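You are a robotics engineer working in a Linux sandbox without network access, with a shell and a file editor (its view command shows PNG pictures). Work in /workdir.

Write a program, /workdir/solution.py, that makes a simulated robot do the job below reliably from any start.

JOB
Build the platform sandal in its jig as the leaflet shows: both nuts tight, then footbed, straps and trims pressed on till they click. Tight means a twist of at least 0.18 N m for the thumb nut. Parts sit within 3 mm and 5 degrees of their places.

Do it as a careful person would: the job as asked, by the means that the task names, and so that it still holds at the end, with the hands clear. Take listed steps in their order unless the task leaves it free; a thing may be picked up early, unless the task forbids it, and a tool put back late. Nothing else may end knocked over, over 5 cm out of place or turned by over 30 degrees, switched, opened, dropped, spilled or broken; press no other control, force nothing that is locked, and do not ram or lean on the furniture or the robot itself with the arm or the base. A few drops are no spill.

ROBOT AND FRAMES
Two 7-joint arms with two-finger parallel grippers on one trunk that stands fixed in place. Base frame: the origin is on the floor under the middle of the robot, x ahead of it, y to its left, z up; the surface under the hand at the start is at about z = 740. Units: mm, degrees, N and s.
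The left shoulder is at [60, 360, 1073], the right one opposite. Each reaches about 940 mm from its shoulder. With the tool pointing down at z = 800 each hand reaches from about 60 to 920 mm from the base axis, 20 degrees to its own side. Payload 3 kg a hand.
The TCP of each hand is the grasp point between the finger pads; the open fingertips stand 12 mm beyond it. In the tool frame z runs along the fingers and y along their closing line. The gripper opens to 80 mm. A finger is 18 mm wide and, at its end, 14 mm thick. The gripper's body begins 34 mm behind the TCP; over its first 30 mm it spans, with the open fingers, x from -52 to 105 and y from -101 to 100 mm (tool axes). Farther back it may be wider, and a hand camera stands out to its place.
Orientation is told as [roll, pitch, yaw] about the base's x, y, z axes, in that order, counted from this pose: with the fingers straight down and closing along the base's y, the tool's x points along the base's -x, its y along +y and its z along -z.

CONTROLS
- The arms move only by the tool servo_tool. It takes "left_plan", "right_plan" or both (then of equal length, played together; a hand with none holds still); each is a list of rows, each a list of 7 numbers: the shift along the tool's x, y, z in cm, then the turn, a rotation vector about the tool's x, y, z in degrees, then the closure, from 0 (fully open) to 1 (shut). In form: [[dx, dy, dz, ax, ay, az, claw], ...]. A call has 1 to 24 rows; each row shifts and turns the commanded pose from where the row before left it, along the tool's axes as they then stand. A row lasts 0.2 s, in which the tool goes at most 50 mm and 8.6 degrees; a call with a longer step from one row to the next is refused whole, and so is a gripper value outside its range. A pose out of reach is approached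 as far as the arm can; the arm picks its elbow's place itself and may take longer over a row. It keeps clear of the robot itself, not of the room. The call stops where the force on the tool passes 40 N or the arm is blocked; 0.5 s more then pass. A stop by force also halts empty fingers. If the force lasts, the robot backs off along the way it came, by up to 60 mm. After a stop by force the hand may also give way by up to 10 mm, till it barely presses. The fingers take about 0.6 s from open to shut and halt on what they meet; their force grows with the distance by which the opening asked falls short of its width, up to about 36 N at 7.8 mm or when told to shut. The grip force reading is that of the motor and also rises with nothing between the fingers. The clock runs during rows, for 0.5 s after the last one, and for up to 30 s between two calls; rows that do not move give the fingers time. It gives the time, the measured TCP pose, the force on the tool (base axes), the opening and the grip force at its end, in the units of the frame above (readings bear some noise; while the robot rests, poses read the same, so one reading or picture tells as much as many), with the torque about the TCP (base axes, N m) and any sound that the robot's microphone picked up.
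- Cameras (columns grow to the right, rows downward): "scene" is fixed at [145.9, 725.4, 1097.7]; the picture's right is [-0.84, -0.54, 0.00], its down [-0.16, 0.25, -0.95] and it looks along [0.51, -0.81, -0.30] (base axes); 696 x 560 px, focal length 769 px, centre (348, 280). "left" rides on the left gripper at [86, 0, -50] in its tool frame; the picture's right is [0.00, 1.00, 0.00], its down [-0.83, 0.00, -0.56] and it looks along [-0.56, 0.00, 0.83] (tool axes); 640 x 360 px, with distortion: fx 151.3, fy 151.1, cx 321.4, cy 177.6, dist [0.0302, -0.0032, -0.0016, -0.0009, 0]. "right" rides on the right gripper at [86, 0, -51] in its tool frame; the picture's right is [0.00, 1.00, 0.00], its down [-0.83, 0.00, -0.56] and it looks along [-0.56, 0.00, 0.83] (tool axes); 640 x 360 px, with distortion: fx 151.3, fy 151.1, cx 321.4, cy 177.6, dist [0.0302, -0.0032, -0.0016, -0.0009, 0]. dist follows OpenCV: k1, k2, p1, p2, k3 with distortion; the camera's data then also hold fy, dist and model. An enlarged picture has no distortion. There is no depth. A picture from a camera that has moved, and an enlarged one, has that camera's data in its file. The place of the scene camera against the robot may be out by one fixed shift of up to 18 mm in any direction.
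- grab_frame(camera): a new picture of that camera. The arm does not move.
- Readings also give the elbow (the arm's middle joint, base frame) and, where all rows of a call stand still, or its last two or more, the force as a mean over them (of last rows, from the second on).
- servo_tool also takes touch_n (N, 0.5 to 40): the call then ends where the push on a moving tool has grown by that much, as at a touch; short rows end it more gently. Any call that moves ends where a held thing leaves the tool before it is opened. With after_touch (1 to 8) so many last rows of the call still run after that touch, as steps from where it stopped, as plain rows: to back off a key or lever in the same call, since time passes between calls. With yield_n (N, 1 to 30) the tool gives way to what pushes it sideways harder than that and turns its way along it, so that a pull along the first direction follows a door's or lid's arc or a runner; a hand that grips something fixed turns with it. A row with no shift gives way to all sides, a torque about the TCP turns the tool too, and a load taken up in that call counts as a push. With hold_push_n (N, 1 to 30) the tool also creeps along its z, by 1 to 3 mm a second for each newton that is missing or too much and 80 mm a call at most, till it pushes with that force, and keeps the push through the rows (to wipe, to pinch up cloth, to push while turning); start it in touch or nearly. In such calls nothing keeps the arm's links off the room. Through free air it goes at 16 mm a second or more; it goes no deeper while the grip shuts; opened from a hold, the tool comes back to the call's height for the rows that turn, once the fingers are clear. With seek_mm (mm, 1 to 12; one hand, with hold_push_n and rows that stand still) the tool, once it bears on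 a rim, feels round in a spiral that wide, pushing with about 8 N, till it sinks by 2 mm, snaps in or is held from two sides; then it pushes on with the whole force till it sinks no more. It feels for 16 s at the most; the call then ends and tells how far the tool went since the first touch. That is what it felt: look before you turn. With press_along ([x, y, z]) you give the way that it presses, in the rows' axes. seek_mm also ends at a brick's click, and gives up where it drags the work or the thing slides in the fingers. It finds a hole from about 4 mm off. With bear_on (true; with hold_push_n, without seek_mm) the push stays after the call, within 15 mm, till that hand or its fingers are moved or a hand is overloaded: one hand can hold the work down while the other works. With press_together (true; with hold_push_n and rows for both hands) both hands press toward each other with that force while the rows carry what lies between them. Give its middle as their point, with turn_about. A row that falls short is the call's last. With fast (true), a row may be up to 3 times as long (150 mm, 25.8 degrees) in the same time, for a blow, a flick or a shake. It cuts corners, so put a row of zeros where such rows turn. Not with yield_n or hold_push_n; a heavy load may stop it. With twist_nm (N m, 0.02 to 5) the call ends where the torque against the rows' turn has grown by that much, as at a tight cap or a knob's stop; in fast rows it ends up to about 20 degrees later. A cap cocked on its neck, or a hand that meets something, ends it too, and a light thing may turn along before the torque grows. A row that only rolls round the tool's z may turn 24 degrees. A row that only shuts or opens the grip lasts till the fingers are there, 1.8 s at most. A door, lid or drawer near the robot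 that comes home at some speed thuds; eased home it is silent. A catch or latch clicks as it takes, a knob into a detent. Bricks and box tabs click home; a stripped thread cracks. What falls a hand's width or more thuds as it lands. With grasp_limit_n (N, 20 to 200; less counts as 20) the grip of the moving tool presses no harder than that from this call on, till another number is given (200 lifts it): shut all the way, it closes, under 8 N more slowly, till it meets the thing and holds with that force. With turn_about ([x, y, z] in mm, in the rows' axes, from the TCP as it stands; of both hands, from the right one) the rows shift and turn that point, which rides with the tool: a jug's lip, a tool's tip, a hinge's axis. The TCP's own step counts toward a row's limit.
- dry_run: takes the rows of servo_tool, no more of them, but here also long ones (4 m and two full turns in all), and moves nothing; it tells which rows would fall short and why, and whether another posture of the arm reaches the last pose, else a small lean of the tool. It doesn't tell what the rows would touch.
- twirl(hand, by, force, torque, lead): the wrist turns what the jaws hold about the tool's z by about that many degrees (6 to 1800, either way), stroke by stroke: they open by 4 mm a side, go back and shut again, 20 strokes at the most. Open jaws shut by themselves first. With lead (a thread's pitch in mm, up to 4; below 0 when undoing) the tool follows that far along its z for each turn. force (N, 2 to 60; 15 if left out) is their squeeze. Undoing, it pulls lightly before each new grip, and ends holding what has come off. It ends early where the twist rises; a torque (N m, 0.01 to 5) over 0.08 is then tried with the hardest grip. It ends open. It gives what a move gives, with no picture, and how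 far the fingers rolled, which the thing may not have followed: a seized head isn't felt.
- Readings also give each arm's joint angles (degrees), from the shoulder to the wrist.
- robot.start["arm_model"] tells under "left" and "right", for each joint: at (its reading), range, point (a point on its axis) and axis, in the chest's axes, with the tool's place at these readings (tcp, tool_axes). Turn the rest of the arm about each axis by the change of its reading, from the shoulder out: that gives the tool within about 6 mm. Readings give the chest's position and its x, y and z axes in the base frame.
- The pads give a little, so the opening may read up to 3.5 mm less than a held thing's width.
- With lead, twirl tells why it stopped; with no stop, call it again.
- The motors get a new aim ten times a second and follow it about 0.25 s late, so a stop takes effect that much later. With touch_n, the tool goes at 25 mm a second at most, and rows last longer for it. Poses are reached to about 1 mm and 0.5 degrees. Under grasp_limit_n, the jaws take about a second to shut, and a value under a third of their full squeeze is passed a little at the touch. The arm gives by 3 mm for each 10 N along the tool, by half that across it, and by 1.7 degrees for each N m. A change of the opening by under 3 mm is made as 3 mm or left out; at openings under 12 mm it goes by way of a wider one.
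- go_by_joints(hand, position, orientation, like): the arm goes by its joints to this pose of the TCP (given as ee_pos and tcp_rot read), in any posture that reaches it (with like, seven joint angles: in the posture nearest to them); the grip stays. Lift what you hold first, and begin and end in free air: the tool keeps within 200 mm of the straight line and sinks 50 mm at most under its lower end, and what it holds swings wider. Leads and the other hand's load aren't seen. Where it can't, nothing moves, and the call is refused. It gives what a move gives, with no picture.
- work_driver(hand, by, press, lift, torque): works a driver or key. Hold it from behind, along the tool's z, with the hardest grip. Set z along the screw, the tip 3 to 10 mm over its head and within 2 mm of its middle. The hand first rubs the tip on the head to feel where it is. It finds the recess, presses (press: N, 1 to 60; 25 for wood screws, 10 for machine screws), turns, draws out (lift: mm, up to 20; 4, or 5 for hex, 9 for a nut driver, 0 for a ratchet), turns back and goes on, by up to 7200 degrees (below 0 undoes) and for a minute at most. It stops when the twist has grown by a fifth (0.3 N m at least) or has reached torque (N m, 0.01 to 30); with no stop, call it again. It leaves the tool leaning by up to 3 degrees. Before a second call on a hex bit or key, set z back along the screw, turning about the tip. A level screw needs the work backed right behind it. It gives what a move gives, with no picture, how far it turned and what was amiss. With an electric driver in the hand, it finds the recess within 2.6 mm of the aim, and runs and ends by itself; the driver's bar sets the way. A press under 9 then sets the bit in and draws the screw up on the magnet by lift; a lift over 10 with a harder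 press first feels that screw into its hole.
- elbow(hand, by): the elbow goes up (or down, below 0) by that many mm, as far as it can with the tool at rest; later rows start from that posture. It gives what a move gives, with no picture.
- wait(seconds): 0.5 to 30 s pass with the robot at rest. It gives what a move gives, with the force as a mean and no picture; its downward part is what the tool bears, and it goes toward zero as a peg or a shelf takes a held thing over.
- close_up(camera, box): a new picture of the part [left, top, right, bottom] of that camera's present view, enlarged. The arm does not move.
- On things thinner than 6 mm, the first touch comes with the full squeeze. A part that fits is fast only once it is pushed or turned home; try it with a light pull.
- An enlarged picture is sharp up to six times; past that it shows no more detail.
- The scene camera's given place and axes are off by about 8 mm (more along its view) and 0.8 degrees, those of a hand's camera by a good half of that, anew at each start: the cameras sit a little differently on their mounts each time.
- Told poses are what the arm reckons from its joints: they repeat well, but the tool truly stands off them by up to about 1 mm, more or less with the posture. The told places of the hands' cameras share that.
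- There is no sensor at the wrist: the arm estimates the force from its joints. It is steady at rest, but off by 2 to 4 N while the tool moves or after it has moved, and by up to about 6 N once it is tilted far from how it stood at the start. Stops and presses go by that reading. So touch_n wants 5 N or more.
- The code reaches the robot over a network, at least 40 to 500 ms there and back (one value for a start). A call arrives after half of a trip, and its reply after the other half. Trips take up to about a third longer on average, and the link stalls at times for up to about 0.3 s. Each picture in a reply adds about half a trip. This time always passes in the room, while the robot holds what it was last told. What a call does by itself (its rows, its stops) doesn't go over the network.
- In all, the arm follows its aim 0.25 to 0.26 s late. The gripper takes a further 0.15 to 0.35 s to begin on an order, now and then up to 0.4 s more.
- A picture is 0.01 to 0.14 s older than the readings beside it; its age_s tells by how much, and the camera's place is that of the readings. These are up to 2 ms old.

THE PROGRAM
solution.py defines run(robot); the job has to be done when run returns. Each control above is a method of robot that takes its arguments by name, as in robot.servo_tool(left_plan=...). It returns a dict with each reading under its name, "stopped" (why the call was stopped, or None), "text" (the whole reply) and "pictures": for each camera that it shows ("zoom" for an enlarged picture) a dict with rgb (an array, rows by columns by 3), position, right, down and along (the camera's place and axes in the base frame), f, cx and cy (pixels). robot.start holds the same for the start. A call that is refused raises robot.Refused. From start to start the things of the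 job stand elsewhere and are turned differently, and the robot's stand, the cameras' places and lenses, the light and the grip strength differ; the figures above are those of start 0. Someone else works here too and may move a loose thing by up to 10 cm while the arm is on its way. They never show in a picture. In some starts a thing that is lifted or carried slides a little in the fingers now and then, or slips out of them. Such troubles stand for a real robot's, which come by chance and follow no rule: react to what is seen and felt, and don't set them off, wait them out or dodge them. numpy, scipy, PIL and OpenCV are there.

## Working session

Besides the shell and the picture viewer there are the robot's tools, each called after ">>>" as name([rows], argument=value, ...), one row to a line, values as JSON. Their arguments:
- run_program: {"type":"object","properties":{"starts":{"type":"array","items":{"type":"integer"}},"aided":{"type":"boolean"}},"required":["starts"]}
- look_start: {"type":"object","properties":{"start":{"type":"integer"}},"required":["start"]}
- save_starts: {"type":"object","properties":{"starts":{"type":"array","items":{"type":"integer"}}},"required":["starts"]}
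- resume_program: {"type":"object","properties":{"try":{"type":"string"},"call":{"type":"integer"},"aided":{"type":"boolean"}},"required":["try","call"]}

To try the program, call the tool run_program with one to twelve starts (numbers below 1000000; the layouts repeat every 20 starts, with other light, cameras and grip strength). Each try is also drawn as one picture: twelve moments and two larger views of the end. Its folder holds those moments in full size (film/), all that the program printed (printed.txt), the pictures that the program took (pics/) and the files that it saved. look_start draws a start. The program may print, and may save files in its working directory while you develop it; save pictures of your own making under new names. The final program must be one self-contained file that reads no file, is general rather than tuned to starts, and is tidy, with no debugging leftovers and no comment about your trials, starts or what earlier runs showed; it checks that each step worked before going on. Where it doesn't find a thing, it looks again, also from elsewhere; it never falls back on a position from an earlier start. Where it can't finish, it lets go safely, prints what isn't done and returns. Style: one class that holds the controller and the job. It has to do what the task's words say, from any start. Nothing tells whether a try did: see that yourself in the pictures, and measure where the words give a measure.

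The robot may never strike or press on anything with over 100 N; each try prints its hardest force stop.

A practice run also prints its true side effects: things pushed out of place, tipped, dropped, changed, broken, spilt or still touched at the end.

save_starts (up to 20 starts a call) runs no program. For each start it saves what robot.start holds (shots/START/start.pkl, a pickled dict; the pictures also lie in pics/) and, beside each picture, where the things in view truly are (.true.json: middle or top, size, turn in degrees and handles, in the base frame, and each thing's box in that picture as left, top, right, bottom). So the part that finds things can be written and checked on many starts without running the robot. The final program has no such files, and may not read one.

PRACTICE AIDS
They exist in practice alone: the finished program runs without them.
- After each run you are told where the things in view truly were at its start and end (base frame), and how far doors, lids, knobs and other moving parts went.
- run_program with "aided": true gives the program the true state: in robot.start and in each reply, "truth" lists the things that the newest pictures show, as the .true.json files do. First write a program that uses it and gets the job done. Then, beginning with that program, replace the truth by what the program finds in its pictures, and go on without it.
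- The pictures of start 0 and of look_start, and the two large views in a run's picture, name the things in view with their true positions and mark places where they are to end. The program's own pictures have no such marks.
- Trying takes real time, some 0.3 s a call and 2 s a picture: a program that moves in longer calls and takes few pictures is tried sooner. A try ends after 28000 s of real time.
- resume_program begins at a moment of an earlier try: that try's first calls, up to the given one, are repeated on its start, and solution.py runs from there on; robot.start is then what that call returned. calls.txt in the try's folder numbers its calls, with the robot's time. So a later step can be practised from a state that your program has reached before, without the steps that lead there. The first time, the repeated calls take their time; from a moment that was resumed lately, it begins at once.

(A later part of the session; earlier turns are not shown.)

```bash
cd /workdir && ls && wc -l src/* dev/*.py && cat src/a_shapes.py
```

```text
__pycache__
dev
last.py
lay.py
mont.py
pics
runs
shots
solution.py
src
start0
  291 src/a_shapes.py
  127 src/b_robot.py
  157 src/c_vision.py
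   70 src/d_find.py
  159 src/e_scan.py
  154 src/f_plan.py
  225 src/g_job.py
   64 dev/base0.py
   19 dev/cal1.py
   23 dev/env.py
   41 dev/exp1.py
   49 dev/fake.py
   45 dev/fitstrap.py
   17 dev/hb.py
   24 dev/off.py
    8 dev/shp.py
   48 dev/shp2.py
   20 dev/shp3.py
   14 dev/shp4.py
    7 dev/t1.py
   23 dev/t2.py
   18 dev/t3.py
   40 dev/t4.py
   40 dev/vt.py
   29 dev/wrap.py
 1712 total
"""Builds the platform sandal of the leaflet with two arms and their hand cameras.

Units are mm, degrees and N.  A pose is a 4 x 4 matrix in the base frame.  A part's own frame has
its origin in the middle of its underside and z up; a sole's x points to its toe.
"""
import itertools
from types import SimpleNamespace

import cv2
import numpy as np
from scipy import ndimage
from scipy.interpolate import CubicSpline
from scipy.spatial.transform import Rotation

# The kit.
SOLE_HALF = [(-112, 0), (-110.4, 10), (-104.7, 20), (-96, 27.1), (-84, 30.9), (-72, 31), (-54, 29.4),
             (-30, 28), (-6, 29.7), (12, 32.6), (30, 37), (45, 40.2), (60, 41.1), (78, 39.2),
             (90, 34.7), (102, 24.9), (108.3, 15.5), (112, 0)]
OUTSOLE, LAYER, FOOTBED, NUT = 8.0, 12.0, 16.0, 10.0        # thicknesses
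STUDS, STUD_TOP, PITCH = (22.0, -82.0), 78.0, 1.25
STRAPS = {      # where its slots lie, the height to hold it at, and half of its middle line
    "toe strap": SimpleNamespace(slot=60.0, hold=23.5, half=[
        (33.5, 0), (33.5, 8.3), (33, 17.9), (30.4, 29.4), (23.3, 40.3), (11.9, 46.7), (0, 48.3)]),
    "instep strap": SimpleNamespace(slot=-30.0, hold=50.0, half=[
        (21, 0), (21, 7.8), (22.5, 26.1), (25.5, 46.1), (24.9, 60.1), (16, 70.9), (0, 74.5)])}
SOLES = ("outsole", "blue layer", "yellow layer", "footbed")
BOARD_X, BOARD_Y, BOARD = (-450, 450), (-75, 225), 10.0     # round the outsole, in its axes

# The leaflet's steps: a part, how it is fixed, and the x and z of its seat on the outsole.
STEPS = [("blue layer", "stack", 0, 8), ("yellow layer", "stack", 0, 20), ("blue layer", "stack", 0, 32),
         ("yellow layer", "stack", 0, 44), ("blue layer", "stack", 0, 56),
         ("nut", "screw", 22, 68), ("nut", "screw", -82, 68), ("footbed", "click", 0, 68),
         ("toe strap", "click", 60, 75.5), ("instep strap", "click", -30, 75.5),
         ("daisy", "click", 60, 127.5), ("button", "click", -30, 153.5)]

# Colour cues: weights of log red, green and blue that fall from a part to its surroundings.
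BLUE, YELLOW, RED, DARK, LIGHT, ANY = np.array([
    (-0.8, 0, 0.8), (0.2, 0.8, -1), (1, -1, 0), (-0.3, -0.3, -0.3), (0.3, 0.3, 0.3), (0, 0, 0)])
# What a part's middle looks like: for each cue, the values at which the part is ruled out and likely.
COLOURS = {"outsole": [(DARK, 0.3, 0.6)], "blue layer": [(BLUE, 0.2, 0.5)], "yellow layer": [(YELLOW, 0.3, 0.6)],
           "footbed": [(BLUE, 0.3, 0.1), (YELLOW, 0.6, 0.35), (DARK, 0.9, 0.6)],
           "nut": [(YELLOW, 0.05, 0.3)], "button": [(YELLOW, 0.1, 0.4)], "daisy": [(YELLOW, 0.1, 0.4)]}
# How a strap can rest (a rotation vector), and after what turn it then looks the same again.
STRAP_RESTS = (((0, 90, 0), 360), ((0, 0, 0), 180), ((95, 0, 0), 360), ((135, 0, 0), 360))

# The robot.  A box is its low and its high corner; those of the palm are in the tool frame.
SIDES = {"left": 1, "right": -1}
PALM = [((-32, -101, -100), (32, 101, -34)), ((-52, -24, -100), (-32, 24, -46)),
        ((32, -10, -100), (90, 10, -65)), ((72, -18, -100), (116, 18, -41)), ((-70, -101, -260), (90, 101, -100))]
TIP = 12.0          # how far the fingers reach beyond the tool's point
TABLE = 740.0
# Yaw, lean, sway and distance of the views in which a hand's camera is checked.
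CALIBRATION_VIEWS = ((170, 22, 0, 280), (175, 40, -15, 180), (130, 5, 18, 200), (85, 25, -20, 170),
                     (45, 5, 15, 250), (-5, 5, -10, 180), (-60, 20, 0, 210))
# The spots over which a hand surveys its half of the board; each new survey takes the next pair.
SURVEY_SPOTS = (((290, 70), (50, 70)), ((330, 10), (110, -20)), ((380, 110), (150, 130)))

UP = np.array([0.0, 0.0, 1.0])
DOWN = np.diag([-1.0, 1.0, -1.0])
CORNERS = np.array(list(itertools.product((0, 1), repeat=3)))


def turn(vector):
    """The rotation matrix of a rotation vector in degrees."""
    return Rotation.from_rotvec(vector, degrees=True).as_matrix()


def rotvec(matrix):
    return Rotation.from_matrix(matrix[:3, :3]).as_rotvec(degrees=True)


def frame(shift=(0, 0, 0), rotation=(0, 0, 0)):
    """A pose from a position and a rotation vector or matrix."""
    pose = np.eye(4)
    pose[:3, :3] = turn(rotation) if np.ndim(rotation) == 1 else rotation
    pose[:3, 3] = shift
    return pose


def inverse(pose):
    return frame(-pose[:3, :3].T @ pose[:3, 3], pose[:3, :3].T)


def placed(pose, points):
    return np.asarray(points, float) @ pose[:3, :3].T + pose[:3, 3]


def raised(pose, height):
    return frame(pose[:3, 3] + height * UP, pose[:3, :3])


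def backed(tool, distance):
    return frame(tool[:3, 3] - distance * tool[:3, 2], tool[:3, :3])


def apart(a, b):
    """The distance and the angle between two poses."""
    return np.linalg.norm(a[:3, 3] - b[:3, 3]), np.linalg.norm(rotvec(inverse(a) @ b))


def slant(pose):
    """The angle between a pose's z axis and the vertical."""
    return np.degrees(np.arccos(min(abs(pose[2, 2]), 1.0)))


def unit(vectors):
    return vectors / np.maximum(np.linalg.norm(vectors, axis=-1, keepdims=True), 1e-9)


def heading(vector):
    return np.degrees(np.arctan2(vector[1], vector[0]))


def corners(box):
    return np.asarray(box, float)[CORNERS, (0, 1, 2)]


def best_first(options):
    return sorted((option for option in options if np.isfinite(option.cost)), key=lambda option: option.cost)


def hand_boxes(gap):
    """The hand with its fingers `gap` apart."""
    fingers = [np.sort([(-wide, side * gap / 2, back), (wide, side * (gap / 2 + thick), front)], axis=0)
               for side in (1, -1) for wide, thick, back, front in ((9, 14, -10, TIP), (11, 30, -34, -10))]
    return np.array(fingers + PALM, float)


def spaced(line, step):
    """Evenly spaced points along an open polyline."""
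    way = np.r_[0, np.cumsum(np.linalg.norm(np.diff(line, axis=0), axis=1))]
    at = np.linspace(0, way[-1], int(way[-1] / step) + 2)
    return np.column_stack([np.interp(at, way, column) for column in line.T])


def smooth(knots, step, ends="not-a-knot"):
    """Evenly spaced points on the spline through the knots."""
    way = np.r_[0, np.cumsum(np.linalg.norm(np.diff(knots, axis=0), axis=1))]
    return spaced(CubicSpline(way, knots, bc_type=ends)(np.linspace(0, way[-1], 600)), step)


def ring(radius, count=24, x=0.0):
    angle = np.linspace(0, 2 * np.pi, count, endpoint=False)
    return np.column_stack([x + radius * np.cos(angle), radius * np.sin(angle)])


def oblong(x0, x1, y0, y1):
    return np.array([(x0, y0), (x1, y0), (x1, y1), (x0, y1)], float)


def grid(x, y, cell):
    return np.dstack(np.meshgrid(np.arange(*x, cell), np.arange(*y, cell), indexing="ij"))


def at_height(points, z):
    return np.concatenate([points, np.broadcast_to(z, points.shape[:-1])[..., None]], axis=-1)


def prism(outline, low, high, cue, step=2.0, top=None, axes=np.eye(3)):
    """Samples of the edges of an upright prism over an anticlockwise outline.

    A sample has a point, a tangent, the normals of its two faces and a colour cue.  It shows where
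    just one of the faces is in sight; a crease (the upper rim, if `top` gives its cue) shows always.
    """
    ahead = np.roll(outline, -1, axis=0)
    tangents = at_height(unit(ahead - outline), 0)
    walls = np.cross(tangents, UP)
    rows = []
    for a, b, tangent, wall, before in zip(outline, ahead, tangents, walls, np.roll(walls, 1, axis=0)):
        count = max(1, round(np.linalg.norm(b - a) / step))
        for point in a + (b - a) * (np.arange(count)[:, None] + 0.5) / count:
            rows.append([[*point, high], tangent, UP, wall, cue if top is None else top, top is not None])
            if low < high:
                rows.append([[*point, low], tangent, -UP, wall, cue, False])
        for z in np.arange(low + step / 2, high, step):
            rows.append([[*a, z], UP, before, wall, cue, False])
    point, tangent, one, two, cues, crease = (np.array(column) for column in zip(*rows))
    return dict(point=point @ axes, tangent=tangent @ axes, one=one @ axes, two=two @ axes, cue=cues,
                crease=crease)


def opening(outline, z, cue):
    """The rim of a hole or slot."""
    return prism(outline[::-1], z, z, cue, 1.0, top=cue)


def shape(pieces, cloud, period, **more):
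    """A part: its edges, a cloud of points on it, and the turn after which it fits its seat again."""
    edges = {key: np.concatenate([piece[key] for piece in pieces]) for key in pieces[0]}
    box = np.array([cloud.min(axis=0), cloud.max(axis=0)])
    return SimpleNamespace(**edges, cloud=cloud, box=box, middle=box.mean(axis=0), period=period, **more)


def flat_shape(pieces, outline, face, period):
    size = np.abs(outline).max()
    spots = grid((-size, size), (-size, size), 4.0).reshape(-1, 2)
    inside = spots[[cv2.pointPolygonTest(outline.astype(np.float32), spot, False) > 0 for spot in spots]]
    cloud = np.vstack([at_height(inside, face), at_height(outline, face), at_height(outline, 0)])
    return shape(pieces, cloud, period, outline=outline, size=size, face=face, skin=None)


def strap_shape(half):
    """An arch 25 wide (x) and 3 thick, with a tab at each foot and a stud on its crown."""
    half = np.array(half, float)
    line = smooth(np.vstack([half[1:], half[-2:0:-1] * (-1, 1)]), 2.5, ((1, (0, 1)), (1, (0, -1))))
    normal = unit(np.gradient(line, axis=0))[:, ::-1] * (1, -1)
    axes = np.array([(0, 1, 0), (0, 0, 1), (1, 0, 0)], float)
    outer, inner, crown = line + 1.5 * normal, line - 1.5 * normal, half[-1, 1]
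    pieces = [prism(np.vstack([outer, inner[::-1]]), -12.5, 12.5, RED, axes=axes),
              prism(ring(8.3), crown + 3.7, crown + 3.7, -RED, top=-RED)]
    cells = [(np.array([outer[i], outer[i + 1], inner[i + 1], inner[i]]), 12.5) for i in range(len(line) - 1)]
    for foot in (half[0, 0], -half[0, 0]):
        tab = oblong(foot - 1.5, foot + 1.5, 0, half[1, 1])
        pieces.append(prism(tab, -10, 10, RED, 1.0, axes=axes))
        cells.append((tab, 10))
    skin = np.array([np.vstack([at_height(cell, -w), at_height(cell, w)]) @ axes for cell, w in cells])
    outside = spaced(np.vstack([(outer[0, 0], 0), outer, (outer[-1, 0], 0)]), 3.0)
    cloud = np.vstack([at_height(outside, w) @ axes for w in np.linspace(-12.5, 12.5, 5)]
                      + [at_height(inner, w) @ axes for w in (-12.5, 12.5)] + [at_height(ring(3, 6), crown + 9)])
    return shape(pieces, cloud, 180, skin=skin, line=at_height(line, 0) @ axes, normal=at_height(normal, 0) @ axes)


def kit_shapes():
    half = np.array(SOLE_HALF, float)
    sole = smooth(np.vstack([half * (1, -1), half[-2::-1]]), 3.0, "periodic")[:-1]
    holes = [opening(ring(4.6, 28, x), LAYER, ANY) for x in STUDS]
    slots = [opening(oblong(s.slot - 10.6, s.slot + 10.6, y - 2.4, y + 2.4), FOOTBED, LIGHT)
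             for s in STRAPS.values() for y in (s.half[0][0], -s.half[0][0])]
    petal = smooth(np.array([(12, -5), (15.6, -4.4), (18.2, -2.2), (18.9, 0), (18.2, 2.2), (15.6, 4.4), (12, 5)]), 1.5)
    petals = np.vstack([petal[:-1] @ turn([0, 0, angle])[:2, :2].T for angle in range(0, 360, 45)])
    nut, button = ring(13, 12), ring(11)
    return {
        "outsole": flat_shape([prism(sole, 0, OUTSOLE, DARK, 3)], sole, OUTSOLE, 360),
        "blue layer": flat_shape([prism(sole, 0, LAYER, BLUE, 3), *holes], sole, LAYER, 360),
        "yellow layer": flat_shape([prism(sole, 0, LAYER, YELLOW, 3), *holes], sole, LAYER, 360),
        "footbed": flat_shape([prism(sole, 0, FOOTBED, RED, 3, top=ANY), *slots], sole, FOOTBED, 360),
        "nut": flat_shape([prism(nut, 0, NUT, YELLOW, 1, top=ANY), opening(ring(4.3), NUT, LIGHT)], nut, NUT, 30),
        "daisy": flat_shape([prism(petals, 7.9, 12.8, ANY, 1.5, top=ANY), prism(ring(6), 12.8, 15, YELLOW, 1.5)],
                            petals, 12.8, 45),
        "button": flat_shape([prism(button, 0.5, 10.5, YELLOW, 1.4)], button, 10.5, 45),
        **{kind: strap_shape(strap.half) for kind, strap in STRAPS.items()}}


def grip(point, closing, approach, width, spare=12.0, final=False):
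    """A way to hold a part: the tool's pose in the part's frame, and whether it will do for fitting it."""
    rotation = np.column_stack([np.cross(closing, approach), closing, approach])
    return SimpleNamespace(pose=frame(point, rotation), width=width, gap=min(width + spare, 80.0), final=final)


def flat_grips(kind, model):
    """Across a sole's waist or round a small part, with the fingertips just off the ground."""
    sole = kind in SOLES
    lift = {"daisy": 3.5, "footbed": 3.0}.get(kind, 1.7)
    grips = []
    for x, yaw, pitch in itertools.product((-30, -22, -38) if sole else (0,),
                                           range(0, 360, 180 if sole else model.period), (0, 15, -15, 30, -30)):
        closing = turn([0, 0, yaw])[:, 1 if sole else 0]
        approach = turn(pitch * closing) @ -UP
        point = (x, 0, lift - TIP * approach[2] + 9 * np.linalg.norm(approach[:2]))
        grips.append(grip(point, closing, approach, *((57, 17) if sole else (2 * model.size, 12)), final=not pitch))
    return grips


def strap_grips(kind, model):
    """Across both legs; and, only to move the strap, by its wall or across its band."""
    x, y, _ = np.eye(3)
    grips = []
    for side in (1, -1):
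        for angle, way in itertools.product((0, 15, 30, 40, 45, 50, 60, 75, 90, 105, 120), (1, -1)):
            approach = turn(way * angle * y) @ -UP
            grips.append(grip(STRAPS[kind].hold * UP - 5.5 * approach, side * y, approach, 2 * model.box[1, 1],
                              final=angle <= 50))
        for point, normal in zip(model.line[3:-3:4], model.normal[3:-3:4]):
            for angle in (0, 20, -20, 35, -35):
                grips.append(grip(point, side * x, turn(angle * x) @ -normal, 25))
                for approach in (turn(angle * normal) @ x, turn(angle * normal) @ -x) if abs(point[1]) > 17 else ():
                    grips.append(grip(point - 5.5 * approach, side * normal, approach, 3, 13))
    return grips


def drag_grips(model):
    """Both fingertips on top of a sole."""
    grips = []
    for y, side, roll in itertools.product((0, 14, -14), (1, -1), (0, 12, -12, 24, -24)):
        closing = np.array([side, 0.0, 0.0])
        approach = turn(roll * closing) @ -UP
        point = np.array([5, y, model.face + 0.5 + 9 * abs(approach[1])]) - TIP * approach
        grips.append(grip(point, closing, approach, 60))
    return grips
```

```bash
cd /workdir && cat src/b_robot.py src/c_vision.py
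```

```text
class Trouble(Exception):
    """A step did not work out."""


class SandalBuilder:
    def __init__(self, robot):
        self.robot = robot
        self.state = robot.start
        self.shapes = kit_shapes()
        self.grips = {kind: (strap_grips if kind in STRAPS else flat_grips)(kind, model)
                      for kind, model in self.shapes.items()}
        self.bias = {hand: np.zeros(3) for hand in SIDES}       # brings both arms' readings into one frame
        self.aim = {hand: self.pose(hand) for hand in SIDES}    # the pose that the rows so far add up to
        self.claw = dict.fromkeys(SIDES, 0.0)
        self.load = dict.fromkeys(SIDES)
        self.optics, self.lens, self.shoulder = {}, {}, {}
        for hand in SIDES:
            picture = self.optics[hand] = robot.start["pictures"][hand]
            axes = Rotation.from_matrix(np.column_stack([picture[key] for key in ("right", "down", "along")]))
            self.lens[hand] = inverse(self.pose(hand)) @ frame(picture["position"], axes.as_matrix())
            self.shoulder[hand] = (np.array(robot.start["arm_model"][hand]["point"][0])
                                   @ np.array(robot.start["chest axes"]) + robot.start["chest position"])
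        self.board = self.sandal = None
        self.room = np.zeros((0, 3))
        self.parts = []         # the loose parts
        self.built = []         # the fitted ones, with poses in the sandal's frame
        self.surveys = 0
        self.clicked = False

    # ---- Moving ----

    def call(self, control, **arguments):
        reply = getattr(self.robot, control)(**arguments)
        if "left_ee_pos" in reply:
            self.state = reply
        self.clicked |= any(sound in str(reply.get("heard")) for sound in ("snap", "click"))
        return reply

    def pose(self, hand):
        rotation = Rotation.from_euler("xyz", self.state[f"{hand}_tcp_rot"], degrees=True)
        return frame(self.state[f"{hand}_ee_pos"] + self.bias[hand], rotation.as_matrix() @ DOWN)

    def gap(self, hand):
        return self.state[f"{hand}_grip_width"]

    def bearing(self, hand, point):
        return heading(point - self.shoulder[hand])

    def attitude(self, hand, point, yaw, lean=0.0, sway=0.0):
        """A tool rotation: the fingers lean away from the shoulder and sway across that."""
        tilt = turn([0, 0, self.bearing(hand, point)]) @ (sway, -lean, 0)
        return turn(tilt) @ turn([0, 0, yaw]) @ DOWN

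    def spelled(self, hand, pose):
        """A pose as position, tilt and a yaw that is counted within the wrist's range."""
        axis = -pose[:3, 2]
        tilt = unit(np.cross(UP, axis)) * np.degrees(np.arccos(np.clip(axis[2], -1, 1)))
        middle = self.bearing(hand, pose[:3, 3]) - 45 * SIDES[hand]
        yaw = heading(turn(-tilt) @ -pose[:3, 0])
        return np.r_[pose[:3, 3], tilt[:2], middle + (yaw - middle + 180) % 360 - 180]

    def between(self, hand, start, goal, stride=45.0, swing=8.0):
        """The poses, a row apart, that lead from one pose to another."""
        a, b = self.spelled(hand, start), self.spelled(hand, goal)
        turning = np.linalg.norm(b[3:5] - a[3:5]) + abs(b[5] - a[5])
        count = int(max(np.linalg.norm(b[:3] - a[:3]) / stride, turning / swing)) + 1
        return [frame(x[:3], turn([*x[3:5], 0]) @ turn([0, 0, x[5]]) @ DOWN)
                for x in np.linspace(a, b, count + 1)[1:]]

    def through(self, hand, goals, start=None, **pace):
        poses = [self.aim[hand] if start is None else start]
        for goal in goals:
            if max(apart(poses[-1], goal)) > 0.01:
                poses += self.between(hand, poses[-1], goal, **pace)
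        return poses[1:] or poses

    def rows(self, hand, poses):
        steps = [inverse(a) @ b for a, b in zip([self.aim[hand], *poses], poses)]
        return [[*(step[:3, 3] / 10).tolist(), *rotvec(step).tolist(), self.claw[hand]] for step in steps]

    def play(self, hand, poses, **options):
        """Takes the tool through the poses; tells why it stopped, if it did."""
        for first in range(0, len(poses), 24):
            batch = poses[first:first + 24]
            reply = self.call("servo_tool", **{f"{hand}_plan": self.rows(hand, batch)}, **options)
            self.aim[hand] = batch[-1]
            if reply["stopped"] or "hold_push_n" in options:
                self.aim[hand] = self.pose(hand)
                return reply["stopped"]
        return None

    def move(self, hand, *goals, **pace):
        """A move through free air, at whose end the reckoned aim is checked against the reading."""
        stopped = self.play(hand, self.through(hand, goals, **pace))
        error = inverse(self.aim[hand]) @ self.pose(hand)
        distance, angle = apart(self.aim[hand], self.pose(hand))
        share = 1.0 if distance > 1.5 or angle > 0.8 else 0.3
        self.aim[hand] = self.aim[hand] @ frame(share * error[:3, 3], share * rotvec(error))
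        if stopped or distance > 10:
            raise Trouble(f"the {hand} arm did not get through ({stopped or 'out of reach'})")

    def feel(self, hand, goal, force, stride=5.0):
        """A slow move that ends at a touch; tells whether there was one."""
        return bool(self.play(hand, self.through(hand, [goal], stride=stride), touch_n=force))

    def set_gap(self, hand, gap):
        self.claw[hand] = float(np.clip(1 - gap / 80, 0, 1))
        self.play(hand, [self.aim[hand]])

    def strain(self, hand, pose):
        """How near a pose is to the end of the arm's reach or the wrist's range; beyond 1 it is past it."""
        axis = pose[:3, 2]
        wrist = pose[:3, 3] - 207 * axis - self.shoulder[hand]
        along = wrist @ axis
        stretch = np.hypot(np.linalg.norm(wrist - along * axis) - 88, along)
        twist = self.spelled(hand, pose)[5] - self.bearing(hand, pose[:3, 3]) + 45 * SIDES[hand]
        return max(abs(stretch - 510) / 192, abs(twist) / 152)

    def can_follow(self, hand, goals):
        """Asks the robot whether the arm gets through these poses."""
        poses = self.through(hand, goals, stride=1000, swing=70)
        try:
            reply = self.call("dry_run", **{f"{hand}_plan": self.rows(hand, poses)})
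        except self.robot.Refused:
            return False
        return f"{hand} hand would fall short" not in reply

    # ---- Looking ----

    def viewpoint(self, hand, point, distance, rotation):
        """The tool pose from which the camera sees the point well clear of the fingers."""
        ray = turn([0, -22, 0]) @ UP
        return frame(point - rotation @ (self.lens[hand][:3, 3] + distance * ray), rotation)

    def shoot(self, hand, points, margin=10.0):
        """An enlarged picture that shows these points with a margin (mm) round them."""
        optics = self.optics[hand]
        local = placed(inverse(self.pose(hand) @ self.lens[hand]), points)
        depth = np.maximum(local[:, 2:], 10.0)
        flat = np.clip(local[:, :2] / depth, -2, 2)
        radial = 1 + np.polyval([optics["dist"][1], optics["dist"][0], 0], (flat ** 2).sum(axis=1))
        pixels = (optics["cx"], optics["cy"]) + optics["f"] * flat * radial[:, None]
        spare = optics["f"] * margin / depth
        low, high = (pixels - spare).min(axis=0), (pixels + spare).max(axis=0)
        size = np.array(optics["rgb"].shape[1::-1])
        finest = max(optics["f"] / (3 * np.median(depth)), 1 / 6)      # three pixels to a mm will do
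        half = size / 2 * min(max(*((high - low) / size), finest), 1)
        middle = np.clip((low + high) / 2, half, size - half)
        box = np.round(np.r_[middle - half, middle + half]).astype(int).tolist()
        picture = self.call("close_up", camera=hand, box=box)["pictures"]["zoom"]
        view = SimpleNamespace(hand=hand, tool=self.pose(hand), f=picture["f"], rgb=np.array(picture["rgb"]),
                               centre=np.array([picture["cx"], picture["cy"]]), blurs={})
        view.free = np.pad(np.ones(np.subtract(view.rgb.shape[:2], 8), np.uint8), 4)
        own = [*hand_boxes(self.gap(hand))[:4], ((-32, -101, -36), (32, 101, -34))]
        self.blank(view, [placed(view.tool, corners(box)) for box in own])
        colours = np.log(view.rgb[::4, ::4][view.free[::4, ::4] > 0] + 12.0)
        colours = colours[colours.sum(axis=1) > np.percentile(colours.sum(axis=1), 30)]
        tint = np.ptp(colours, axis=1)
        view.grey = np.median(colours[tint <= np.percentile(tint, 25)], axis=0)
        return view

    def blank(self, view, solids):
        """Leaves what these solids hide out of the view."""
        view.free &= 1 - cv2.dilate(self.cover(view, solids), np.ones((7, 7), np.uint8))

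    def camera(self, view, lens=None):
        """The true pose of the camera that took the view."""
        return view.tool @ (self.lens[view.hand] if lens is None else lens)

    def project(self, view, points, camera=None):
        local = placed(inverse(self.camera(view) if camera is None else camera), points)
        return view.centre + view.f * local[..., :2] / np.maximum(local[..., 2:], 5.0)

    @staticmethod
    def sample(image, pixels):
        pixels = pixels.astype(np.float32)
        if pixels.ndim == 2:
            return SandalBuilder.sample(image, pixels[:, None])[:, 0]
        return cv2.remap(image, pixels[..., 0], pixels[..., 1], cv2.INTER_LINEAR)

    @staticmethod
    def blurred(view, sigma):
        if sigma not in view.blurs:
            view.blurs[sigma] = cv2.GaussianBlur(view.rgb.astype(np.float32), (0, 0), sigma)
        return view.blurs[sigma]

    def cover(self, view, solids):
        """A mask of the pixels on which convex solids (given by their corners) fall."""
        mask = np.zeros(view.rgb.shape[:2], np.uint8)
        for solid in solids:
            pixels = np.clip(self.project(view, solid), -3000, 3000)
            cv2.fillConvexPoly(mask, cv2.convexHull(np.round(pixels * 8).astype(np.int32)), 1, shift=3)
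        return mask

    def shown_edges(self, view, model, pose):
        """The edge samples that should show: their indices, pixels and outward normals."""
        eye = placed(inverse(pose), self.camera(view)[:3, 3]) - model.point
        one, two = ((face * eye).sum(axis=1) > 0 for face in (model.one, model.two))
        index = np.flatnonzero((one ^ two) | (model.crease & one))
        point = model.point[index]
        pixels, ahead, outside = (self.project(view, placed(pose, point + 0.1 * step)) for step in
                                  (0, model.tangent[index], model.one[index] + model.two[index]))
        normals = unit(ahead - pixels)[:, ::-1] * (1, -1)
        walls = self.project(view, placed(pose, point + 0.1 * model.two[index]))
        outside = np.where(model.crease[index, None], walls, outside)
        normals *= np.where(((outside - pixels) * normals).sum(axis=1) < 0, -1, 1)[:, None]
        keep = self.sample(view.free, pixels) > 0
        if model.skin is not None:
            body = self.cover(view, placed(pose, model.skin))
            keep &= model.crease[index] | (self.sample(body, pixels + 3 * normals) == 0)
        return index[keep], pixels[keep], normals[keep]

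    # ---- Fitting a part's edges to pictures ----

    def match(self, view, model, pose, reach):
        """For each shown edge sample, the likeliest edge of the picture within `reach` pixels."""
        index, pixels, normals = self.shown_edges(view, model, pose)
        if len(index) < 10:
            return None
        fine = reach <= 3
        step = reach / 8
        offsets = np.arange(-11, 12) * step
        image = self.blurred(view, 0.8 if fine else 1.5 if reach < 16 else 3.0)
        line = self.sample(image, pixels[:, None] + offsets[:, None] * normals[:, None])
        if fine:
            strength = np.linalg.norm(line[:, 1:-5] - line[:, 5:-1], axis=2) / (line.mean(axis=(1, 2))[:, None] + 30)
        else:
            line = np.log(line + 12)
            drop = sum(line[:, 3 - k:20 - k] - line[:, 3 + k:20 + k] for k in (1, 2, 3)) / 3
            cue = model.cue[index]
            signed = np.einsum("nsc,nc->ns", drop, cue)
            contrast = np.linalg.norm(drop, axis=2) * 0.4
            strength = np.where(cue.any(axis=1)[:, None], np.maximum(signed, 0) + 0.15 * contrast, contrast)
        best = np.argmax(strength * np.exp(-0.5 * (offsets[3:-3] / reach) ** 2), axis=1)
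        rows, inner = np.arange(len(best)), np.clip(best, 1, 15)
        before, peak, after = (strength[rows, inner + k] for k in (-1, 0, 1))
        shift = np.clip(0.5 * (before - after) / np.minimum(before - 2 * peak + after, -1e-6), -1, 1)
        weight = peak ** 2 / (peak ** 2 + (0.04 if fine else 0.08) ** 2) * (best == inner)
        offset = (inner - 8 + shift) * step
        return SimpleNamespace(view=view, index=index, points=model.point[index], normals=normals,
                               found=pixels + offset[:, None] * normals, offset=offset, weight=weight)

    def misfit(self, match, pose, lens=None):
        pixels = self.project(match.view, placed(pose, match.points), self.camera(match.view, lens))
        return ((pixels - match.found) * match.normals).sum(axis=1)

    @staticmethod
    def solve(misfits, weights, start, spread, scale, rounds=3):
        """Robust least squares; `spread` is how far each unknown is expected to be from zero."""
        x = np.array(start, float)
        for _ in range(rounds):
            error = misfits(x)
            slopes = np.column_stack([(misfits(x + step) - error) / 0.01 for step in 0.01 * np.eye(len(x))])
            weight = weights / (1 + (error / scale) ** 2) ** 2 / (3 * scale) ** 2
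            x -= np.linalg.solve(slopes.T @ (slopes * weight[:, None]) + np.diag(spread ** -2.0),
                                 slopes.T @ (weight * error) + x / spread ** 2)
        return x

    def fit(self, views, kind, guess, spread, about=None, reaches=(12, 8, 5, 3, 2)):
        """Refines a pose; gives it with the share of its edges that the pictures confirm.

        `spread` is the doubt in the guess: shifts and turns along the axes of the frame `about`.
        """
        model = self.shapes[kind]
        if about is None:
            about = frame(placed(guess, model.middle))
        local = inverse(about) @ guess

        def posed(x):
            return about @ frame(x[:3], x[3:]) @ local

        x = np.zeros(6)
        for reach in (*reaches, None):
            matches = [self.match(view, model, posed(x), reach or 3) for view in views]
            matches = [match for match in matches if match]
            if not matches:
                return guess, 0.0
            weights = np.concatenate([match.weight for match in matches])
            if reach:
                x = self.solve(lambda y: np.concatenate([self.misfit(m, posed(y)) for m in matches]),
                               weights, x, np.array(spread, float), reach / 2, rounds=2)
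        offsets = np.concatenate([match.offset for match in matches])
        return posed(x), float(np.mean(weights * np.exp(-(offsets / 1.5) ** 2)))
```

```bash
cd /workdir && cat src/d_find.py src/e_scan.py
```

```text
    # ---- Finding the jig ----

    def find_outsole(self):
        """Looks for the outsole from over the table, and from elsewhere if it isn't there."""
        for (x, y), hand in itertools.product(((600, 180), (750, 100), (450, 350)), SIDES):
            point = np.array([x, y * SIDES[hand], TABLE])
            self.look_from(hand, point, 380, [(-178 * SIDES[hand], lean) for lean in (22, 30, 38)])
            view = self.shoot(hand, point + corners([(-230, -350, 0), (230, 350, 0)]), margin=0)
            for _, guess in self.guesses([view], "outsole", x + np.array([-220, 220]), point[1] + np.array([-400, 400]), 2):
                pose, quality = self.fit([view], "outsole", guess, (10, 10, 10, 1, 1, 5))
                if quality > 0.5:
                    return frame([*pose[:2, 3], self.level()], [0, 0, heading(pose[:3, 0])])
        raise Trouble("the outsole was not found")

    def find_jig(self):
        """Finds the outsole in its jig, checks both cameras on it and maps what stands round it."""
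        self.board = self.sandal = self.find_outsole()
        seen = {hand: self.calibrate(hand, self.board) for hand in SIDES}
        mean = np.mean(list(seen.values()), axis=0)
        self.board = self.sandal = frame(mean[:3, 3], [0, 0, heading(mean[:3, 0])])
        for hand in SIDES:
            self.bias[hand] = mean[:3, 3] - seen[hand][:3, 3]
            self.aim[hand] = frame(self.bias[hand]) @ self.aim[hand]
        rim = oblong(*BOARD_X, *BOARD_Y)
        jig = self.shapes["outsole"].outline * (1.1, 1.35)
        x, z = grid((-225, 225), (-BOARD, 260), 6).reshape(-1, 2).T
        leaflet = np.column_stack([x, BOARD_Y[1] + 22 + (z + BOARD) / 2, z])
        y, z = grid((-160, 320), (-BOARD, 86), 7).reshape(-1, 2).T
        beyond = np.vstack([np.column_stack([np.full(len(y), BOARD_X[1] + 28), y, z]),
                            at_height(grid((BOARD_X[1] + 28, 640), (-160, 320), 14).reshape(-1, 2), 85)])
        self.room = placed(self.board, np.vstack([at_height(spaced(np.vstack([rim, rim[:1]]), 4), -2),
                                                  at_height(jig, 6), leaflet, beyond, beyond * (-1, 1, 1)]))

    def calibrate(self, hand, outsole):
        """Finds how the hand's camera sits on its mount, from views all round the outsole."""
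        model, told = self.shapes["outsole"], self.lens[hand]
        spread = np.array([6, 6, 6, 0.5, 0.5, 0.5, 20, 20, 10, 0.2, 0.2, 3])
        x, views = np.zeros(12), []

        def unpack(y):
            return outsole @ frame(y[6:9], y[9:]), told @ frame(y[:3], y[3:6])

        def adjust(matches, scales):
            weights = np.concatenate([match.weight for match in matches])
            for scale in scales:
                x[:] = self.solve(lambda y: np.concatenate([self.misfit(m, *unpack(y)) for m in matches]),
                                  weights, x, spread, scale)
            self.lens[hand] = unpack(x)[1]

        matches = []
        for yaw, lean, sway, distance in CALIBRATION_VIEWS:
            guess = unpack(x)[0]
            point = guess[:3, 3]
            yaw = self.bearing(hand, point) - SIDES[hand] * yaw
            try:
                self.look_from(hand, point, distance, [(yaw, lean + more, sway) for more in (0, 8, 16)])
            except Trouble:
                continue
            view = self.shoot(hand, placed(guess, model.cloud), margin=20 if len(views) < 3 else 10)
            seen, quality = self.fit([view], "outsole", guess, (12, 12, 12, 1, 1, 3), reaches=(24, 16, 10, 6, 3, 2))
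            if quality > 0.3:
                views.append(view)
                matches.append(self.match(view, model, seen, 3))
                adjust(matches, (30, 8, 2))
        if len(views) < 4:
            raise Trouble(f"the {hand} camera could not be checked on the outsole")
        for reach in (3, 2):
            adjust([self.match(view, model, unpack(x)[0], reach) for view in views], (1,))
        return unpack(x)[0]

    # ---- Finding parts ----

    def overhead(self, views, spots, height):
        """The views as from above, at a height over the spots: log colours, not a number where unseen."""
        pictures = []
        for view in views:
            pixels = self.project(view, spots + height * UP)
            colours = np.log(self.sample(self.blurred(view, 0.8), pixels) + 12) - view.grey
            pictures.append(np.where(self.sample(view.free, pixels)[..., None] > 0, colours, np.nan))
        return np.array(pictures, np.float32)

    @staticmethod
    def scan(maps, spots, marks, layers, yaws):
        """Slides and turns a template's marks over the maps; gives the best scores with their poses."""
        cell = spots[1, 0, 0] - spots[0, 0, 0]
        pad = int(np.linalg.norm(marks, axis=1).max() / cell) + 2
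        rows, columns = maps.shape[1:]
        maps = np.pad(maps.astype(np.float32), ((0, 0), (pad, pad), (pad, pad)))
        best, best_yaw = np.zeros((2, rows, columns))
        for yaw in yaws:
            score = np.zeros((rows, columns), np.float32)
            offsets = np.round(marks @ turn([0, 0, yaw])[:2, :2].T / cell).astype(int) + pad
            for layer, (i, j) in zip(layers(yaw), offsets):
                score += maps[layer, i:i + rows, j:j + columns]
            best_yaw[score > best] = yaw
            best = np.maximum(best, score)
        return best / len(marks), best_yaw

    @staticmethod
    def peaks(score, yaws, spots, count):
        width = int(20 / (spots[1, 0, 0] - spots[0, 0, 0]))
        tops = np.argwhere((score == ndimage.maximum_filter(score, width)) & (score > 0.25))
        tops = sorted(map(tuple, tops), key=lambda top: -score[top])[:count]
        return [(score[top], frame(spots[top], [0, 0, yaws[top]])) for top in tops]

    def flat_guesses(self, views, kind, spots, count):
        """Likely poses of a flat part, by the edges along its outline and the colour in its middle."""
        model, cell = self.shapes[kind], spots[1, 0, 0] - spots[0, 0, 0]
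        pictures = self.overhead(views, spots, model.face)
        slopes = [(np.roll(pictures, -1, axis) - np.roll(pictures, 1, axis)) for axis in (1, 2)]
        along = [np.linalg.norm(np.cos(a) * slopes[0] + np.sin(a) * slopes[1], axis=-1)
                 for a in np.radians(np.arange(0, 180, 22.5))]
        maps = []
        for k in range(8):
            edge = np.maximum(along[k] - along[k - 4], 0)
            edge = np.nansum(edge / (edge + 0.15), axis=0) / np.maximum(np.isfinite(edge).sum(axis=0), 1)
            maps.append((edge + ndimage.maximum_filter(edge, 3)) / 2)
        line = spaced(np.vstack([model.outline, model.outline[:1]]), max(model.size / 16, 2))
        marks, across = (line[1:] + line[:-1]) / 2, heading(np.diff(line, axis=0).T) + 90
        score, yaws = self.scan(np.array(maps), spots, marks, lambda yaw: np.round((across + yaw) / 22.5).astype(int) % 8,
                                np.arange(0, model.period, min(15, 150 * cell / model.size)))
        colour = np.ma.median(np.ma.masked_invalid(pictures), axis=0).filled(0)
        colour = cv2.GaussianBlur(colour, (0, 0), model.size / 6 / cell)
        for cue, low, high in COLOURS[kind]:
            score *= np.clip((colour @ cue - low) / (high - low), 0, 1)
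        return self.peaks(score, yaws, spots, count)

    def strap_guesses(self, views, kind, spots, count):
        """Likely poses of a strap, by what is red in all views at each of several heights."""
        model, step = self.shapes[kind], 8.0
        red = np.array([np.fmin.reduce(self.overhead(views, spots, z) @ RED) for z in np.arange(4, 90, step)])
        red = np.clip((np.nan_to_num(red) - 0.3) / 0.3, 0, 1)
        maps = np.concatenate([(red + ndimage.maximum_filter(red, (1, 3, 3))) / 2, 1 - red])
        line, normal = model.line[::3], model.normal[::3]
        band = np.vstack([line + (w, 0, 0) for w in (-8, 0, 8)])
        beside = np.vstack([line + 9 * normal, line - 9 * normal, line[[0, -1]] - 15 * UP])
        guesses = []
        for tilt, period in STRAP_RESTS:
            rest = self.resting(kind, turn(tilt))
            marks = placed(rest, np.vstack([band, beside]))
            layers = np.clip(marks[:, 2] // step, 0, len(red) - 1).astype(int)
            layers[len(band):] += len(red)
            score, yaws = self.scan(maps, spots, marks[:, :2], lambda _: layers, np.arange(0, period, 8))
            guesses += [(top, pose @ rest) for top, pose in self.peaks(score, yaws, spots, count) if top > 0.5]
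        return guesses

    def guesses(self, views, kind, x, y, count):
        """The best guesses, with their scores, at poses of such a part in the ranges x and y."""
        small = kind not in SOLES and kind not in STRAPS
        border = np.array([-1, 1]) * (np.abs(self.shapes[kind].box - self.shapes[kind].middle).max() + 15)
        spots = grid(x + border, y + border, 1.25 if small else 2.5)
        spots = at_height(spots, self.ground(spots) if small else self.level())
        found = (self.strap_guesses if kind in STRAPS else self.flat_guesses)(views, kind, spots, count)
        return sorted(found, key=lambda guess: -guess[0])

    def resting(self, kind, rotation):
        """The pose in which a part, so turned, rests on the origin."""
        model = self.shapes[kind]
        return frame(-np.r_[(rotation @ model.middle)[:2], (model.cloud @ rotation[2]).min()], rotation)

    def middle(self, part):
        return placed(part.pose, self.shapes[part.kind].middle)

    def settle(self, views, kind, guess):
        """A loose part as the views show it near the guess."""
        spread = (4, 4, 3, 8, 8, 8) if kind in STRAPS else (4, 4, 1, 1, 1, 8)
        pose, quality = self.fit(views, kind, guess, spread)
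        return SimpleNamespace(kind=kind, pose=pose, quality=quality)

    def sightings(self, hand, views, kinds, x, y):
        """Scans the views for parts of these kinds, and checks each small guess in a closer picture."""
        found, closer = [], []
        for kind in dict.fromkeys(kinds):
            count = kinds.count(kind) + 2
            for _, guess in self.guesses(views, kind, x, y, count)[:count + (kind in STRAPS)]:
                if kind in SOLES:
                    found.append(self.settle(views, kind, guess))
                    continue
                cloud = self.cloud(kind, guess)
                view = next((view for view in closer if self.sample(view.free, self.project(view, cloud)).all()), None)
                if view is None:
                    view = self.shoot(hand, cloud, margin=35)
                    closer.append(view)
                found.append(self.settle([view, views[0]] if kind in STRAPS else [view], kind, guess))
        return found

    def survey(self):
        """Looks the board over with each hand for the parts that are still to be fitted."""
        kinds = [step[0] for step in STEPS[len(self.built):]]
        spots = SURVEY_SPOTS[self.surveys % len(SURVEY_SPOTS)]
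        self.surveys += 1
        found = []
        for hand in SIDES:
            outward = np.sign(self.board[1, 0]) * SIDES[hand]
            views = []
            for x, y in spots:
                point = placed(self.board, (outward * x, y, 0))
                self.look_from(hand, point, 330, [(-178 * SIDES[hand], lean) for lean in (22, 30, 38)])
                views.append(self.shoot(hand, point + corners([(-190, -250, 0), (200, 250, 0)]), margin=0))
                self.blank(views[-1], self.sandal_solids())
            ends = placed(self.board, [(-40 * outward, BOARD_Y[0] - 110, 0), (520 * outward, BOARD_Y[1] + 50, 0)])
            found += self.sightings(hand, views, kinds, *np.sort(ends, axis=0).T[:2])
        self.parts = []
        for part in sorted(found, key=lambda part: -part.quality):
            if part.quality > 0.35 and part.kind in kinds and not any(self.same_spot(part, other) for other in self.parts):
                self.parts.append(part)
                kinds.remove(part.kind)

    def same_spot(self, a, b):
        """Whether two sightings claim the same piece of the picture."""
        if (a.kind in SOLES) != (b.kind in SOLES) or (a.kind in STRAPS) != (b.kind in STRAPS):
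            return False
        ours, theirs = (self.cloud(part.kind, part.pose)[::3] for part in (a, b))
        nearest = np.linalg.norm(ours[:, None] - theirs, axis=2).min(axis=1)
        return np.mean(nearest < 6) > 0.35

    def inspect(self, hand, part):
        """Brings a loose part's pose up to date from a close picture; tells whether it has stayed put."""
        view = self.shoot(hand, self.cloud(part.kind, part.pose), margin=22)
        x, y = self.middle(part)[:2, None] + (-20, 20)
        guesses = [pose for _, pose in self.guesses([view], part.kind, x, y, 1)[:2]]
        kept, *others = (self.settle([view], part.kind, guess) for guess in [part.pose, *guesses])
        seen = max([kept, *(other for other in others if other.quality > kept.quality + 0.07)], key=lambda p: p.quality)
        if seen.quality < 0.35:
            raise Trouble(f"the {part.kind} is not where it was")
        shift = np.linalg.norm(self.cloud(part.kind, seen.pose) - self.cloud(part.kind, part.pose), axis=1)
        part.pose = seen.pose
        return shift.max() < 5
```

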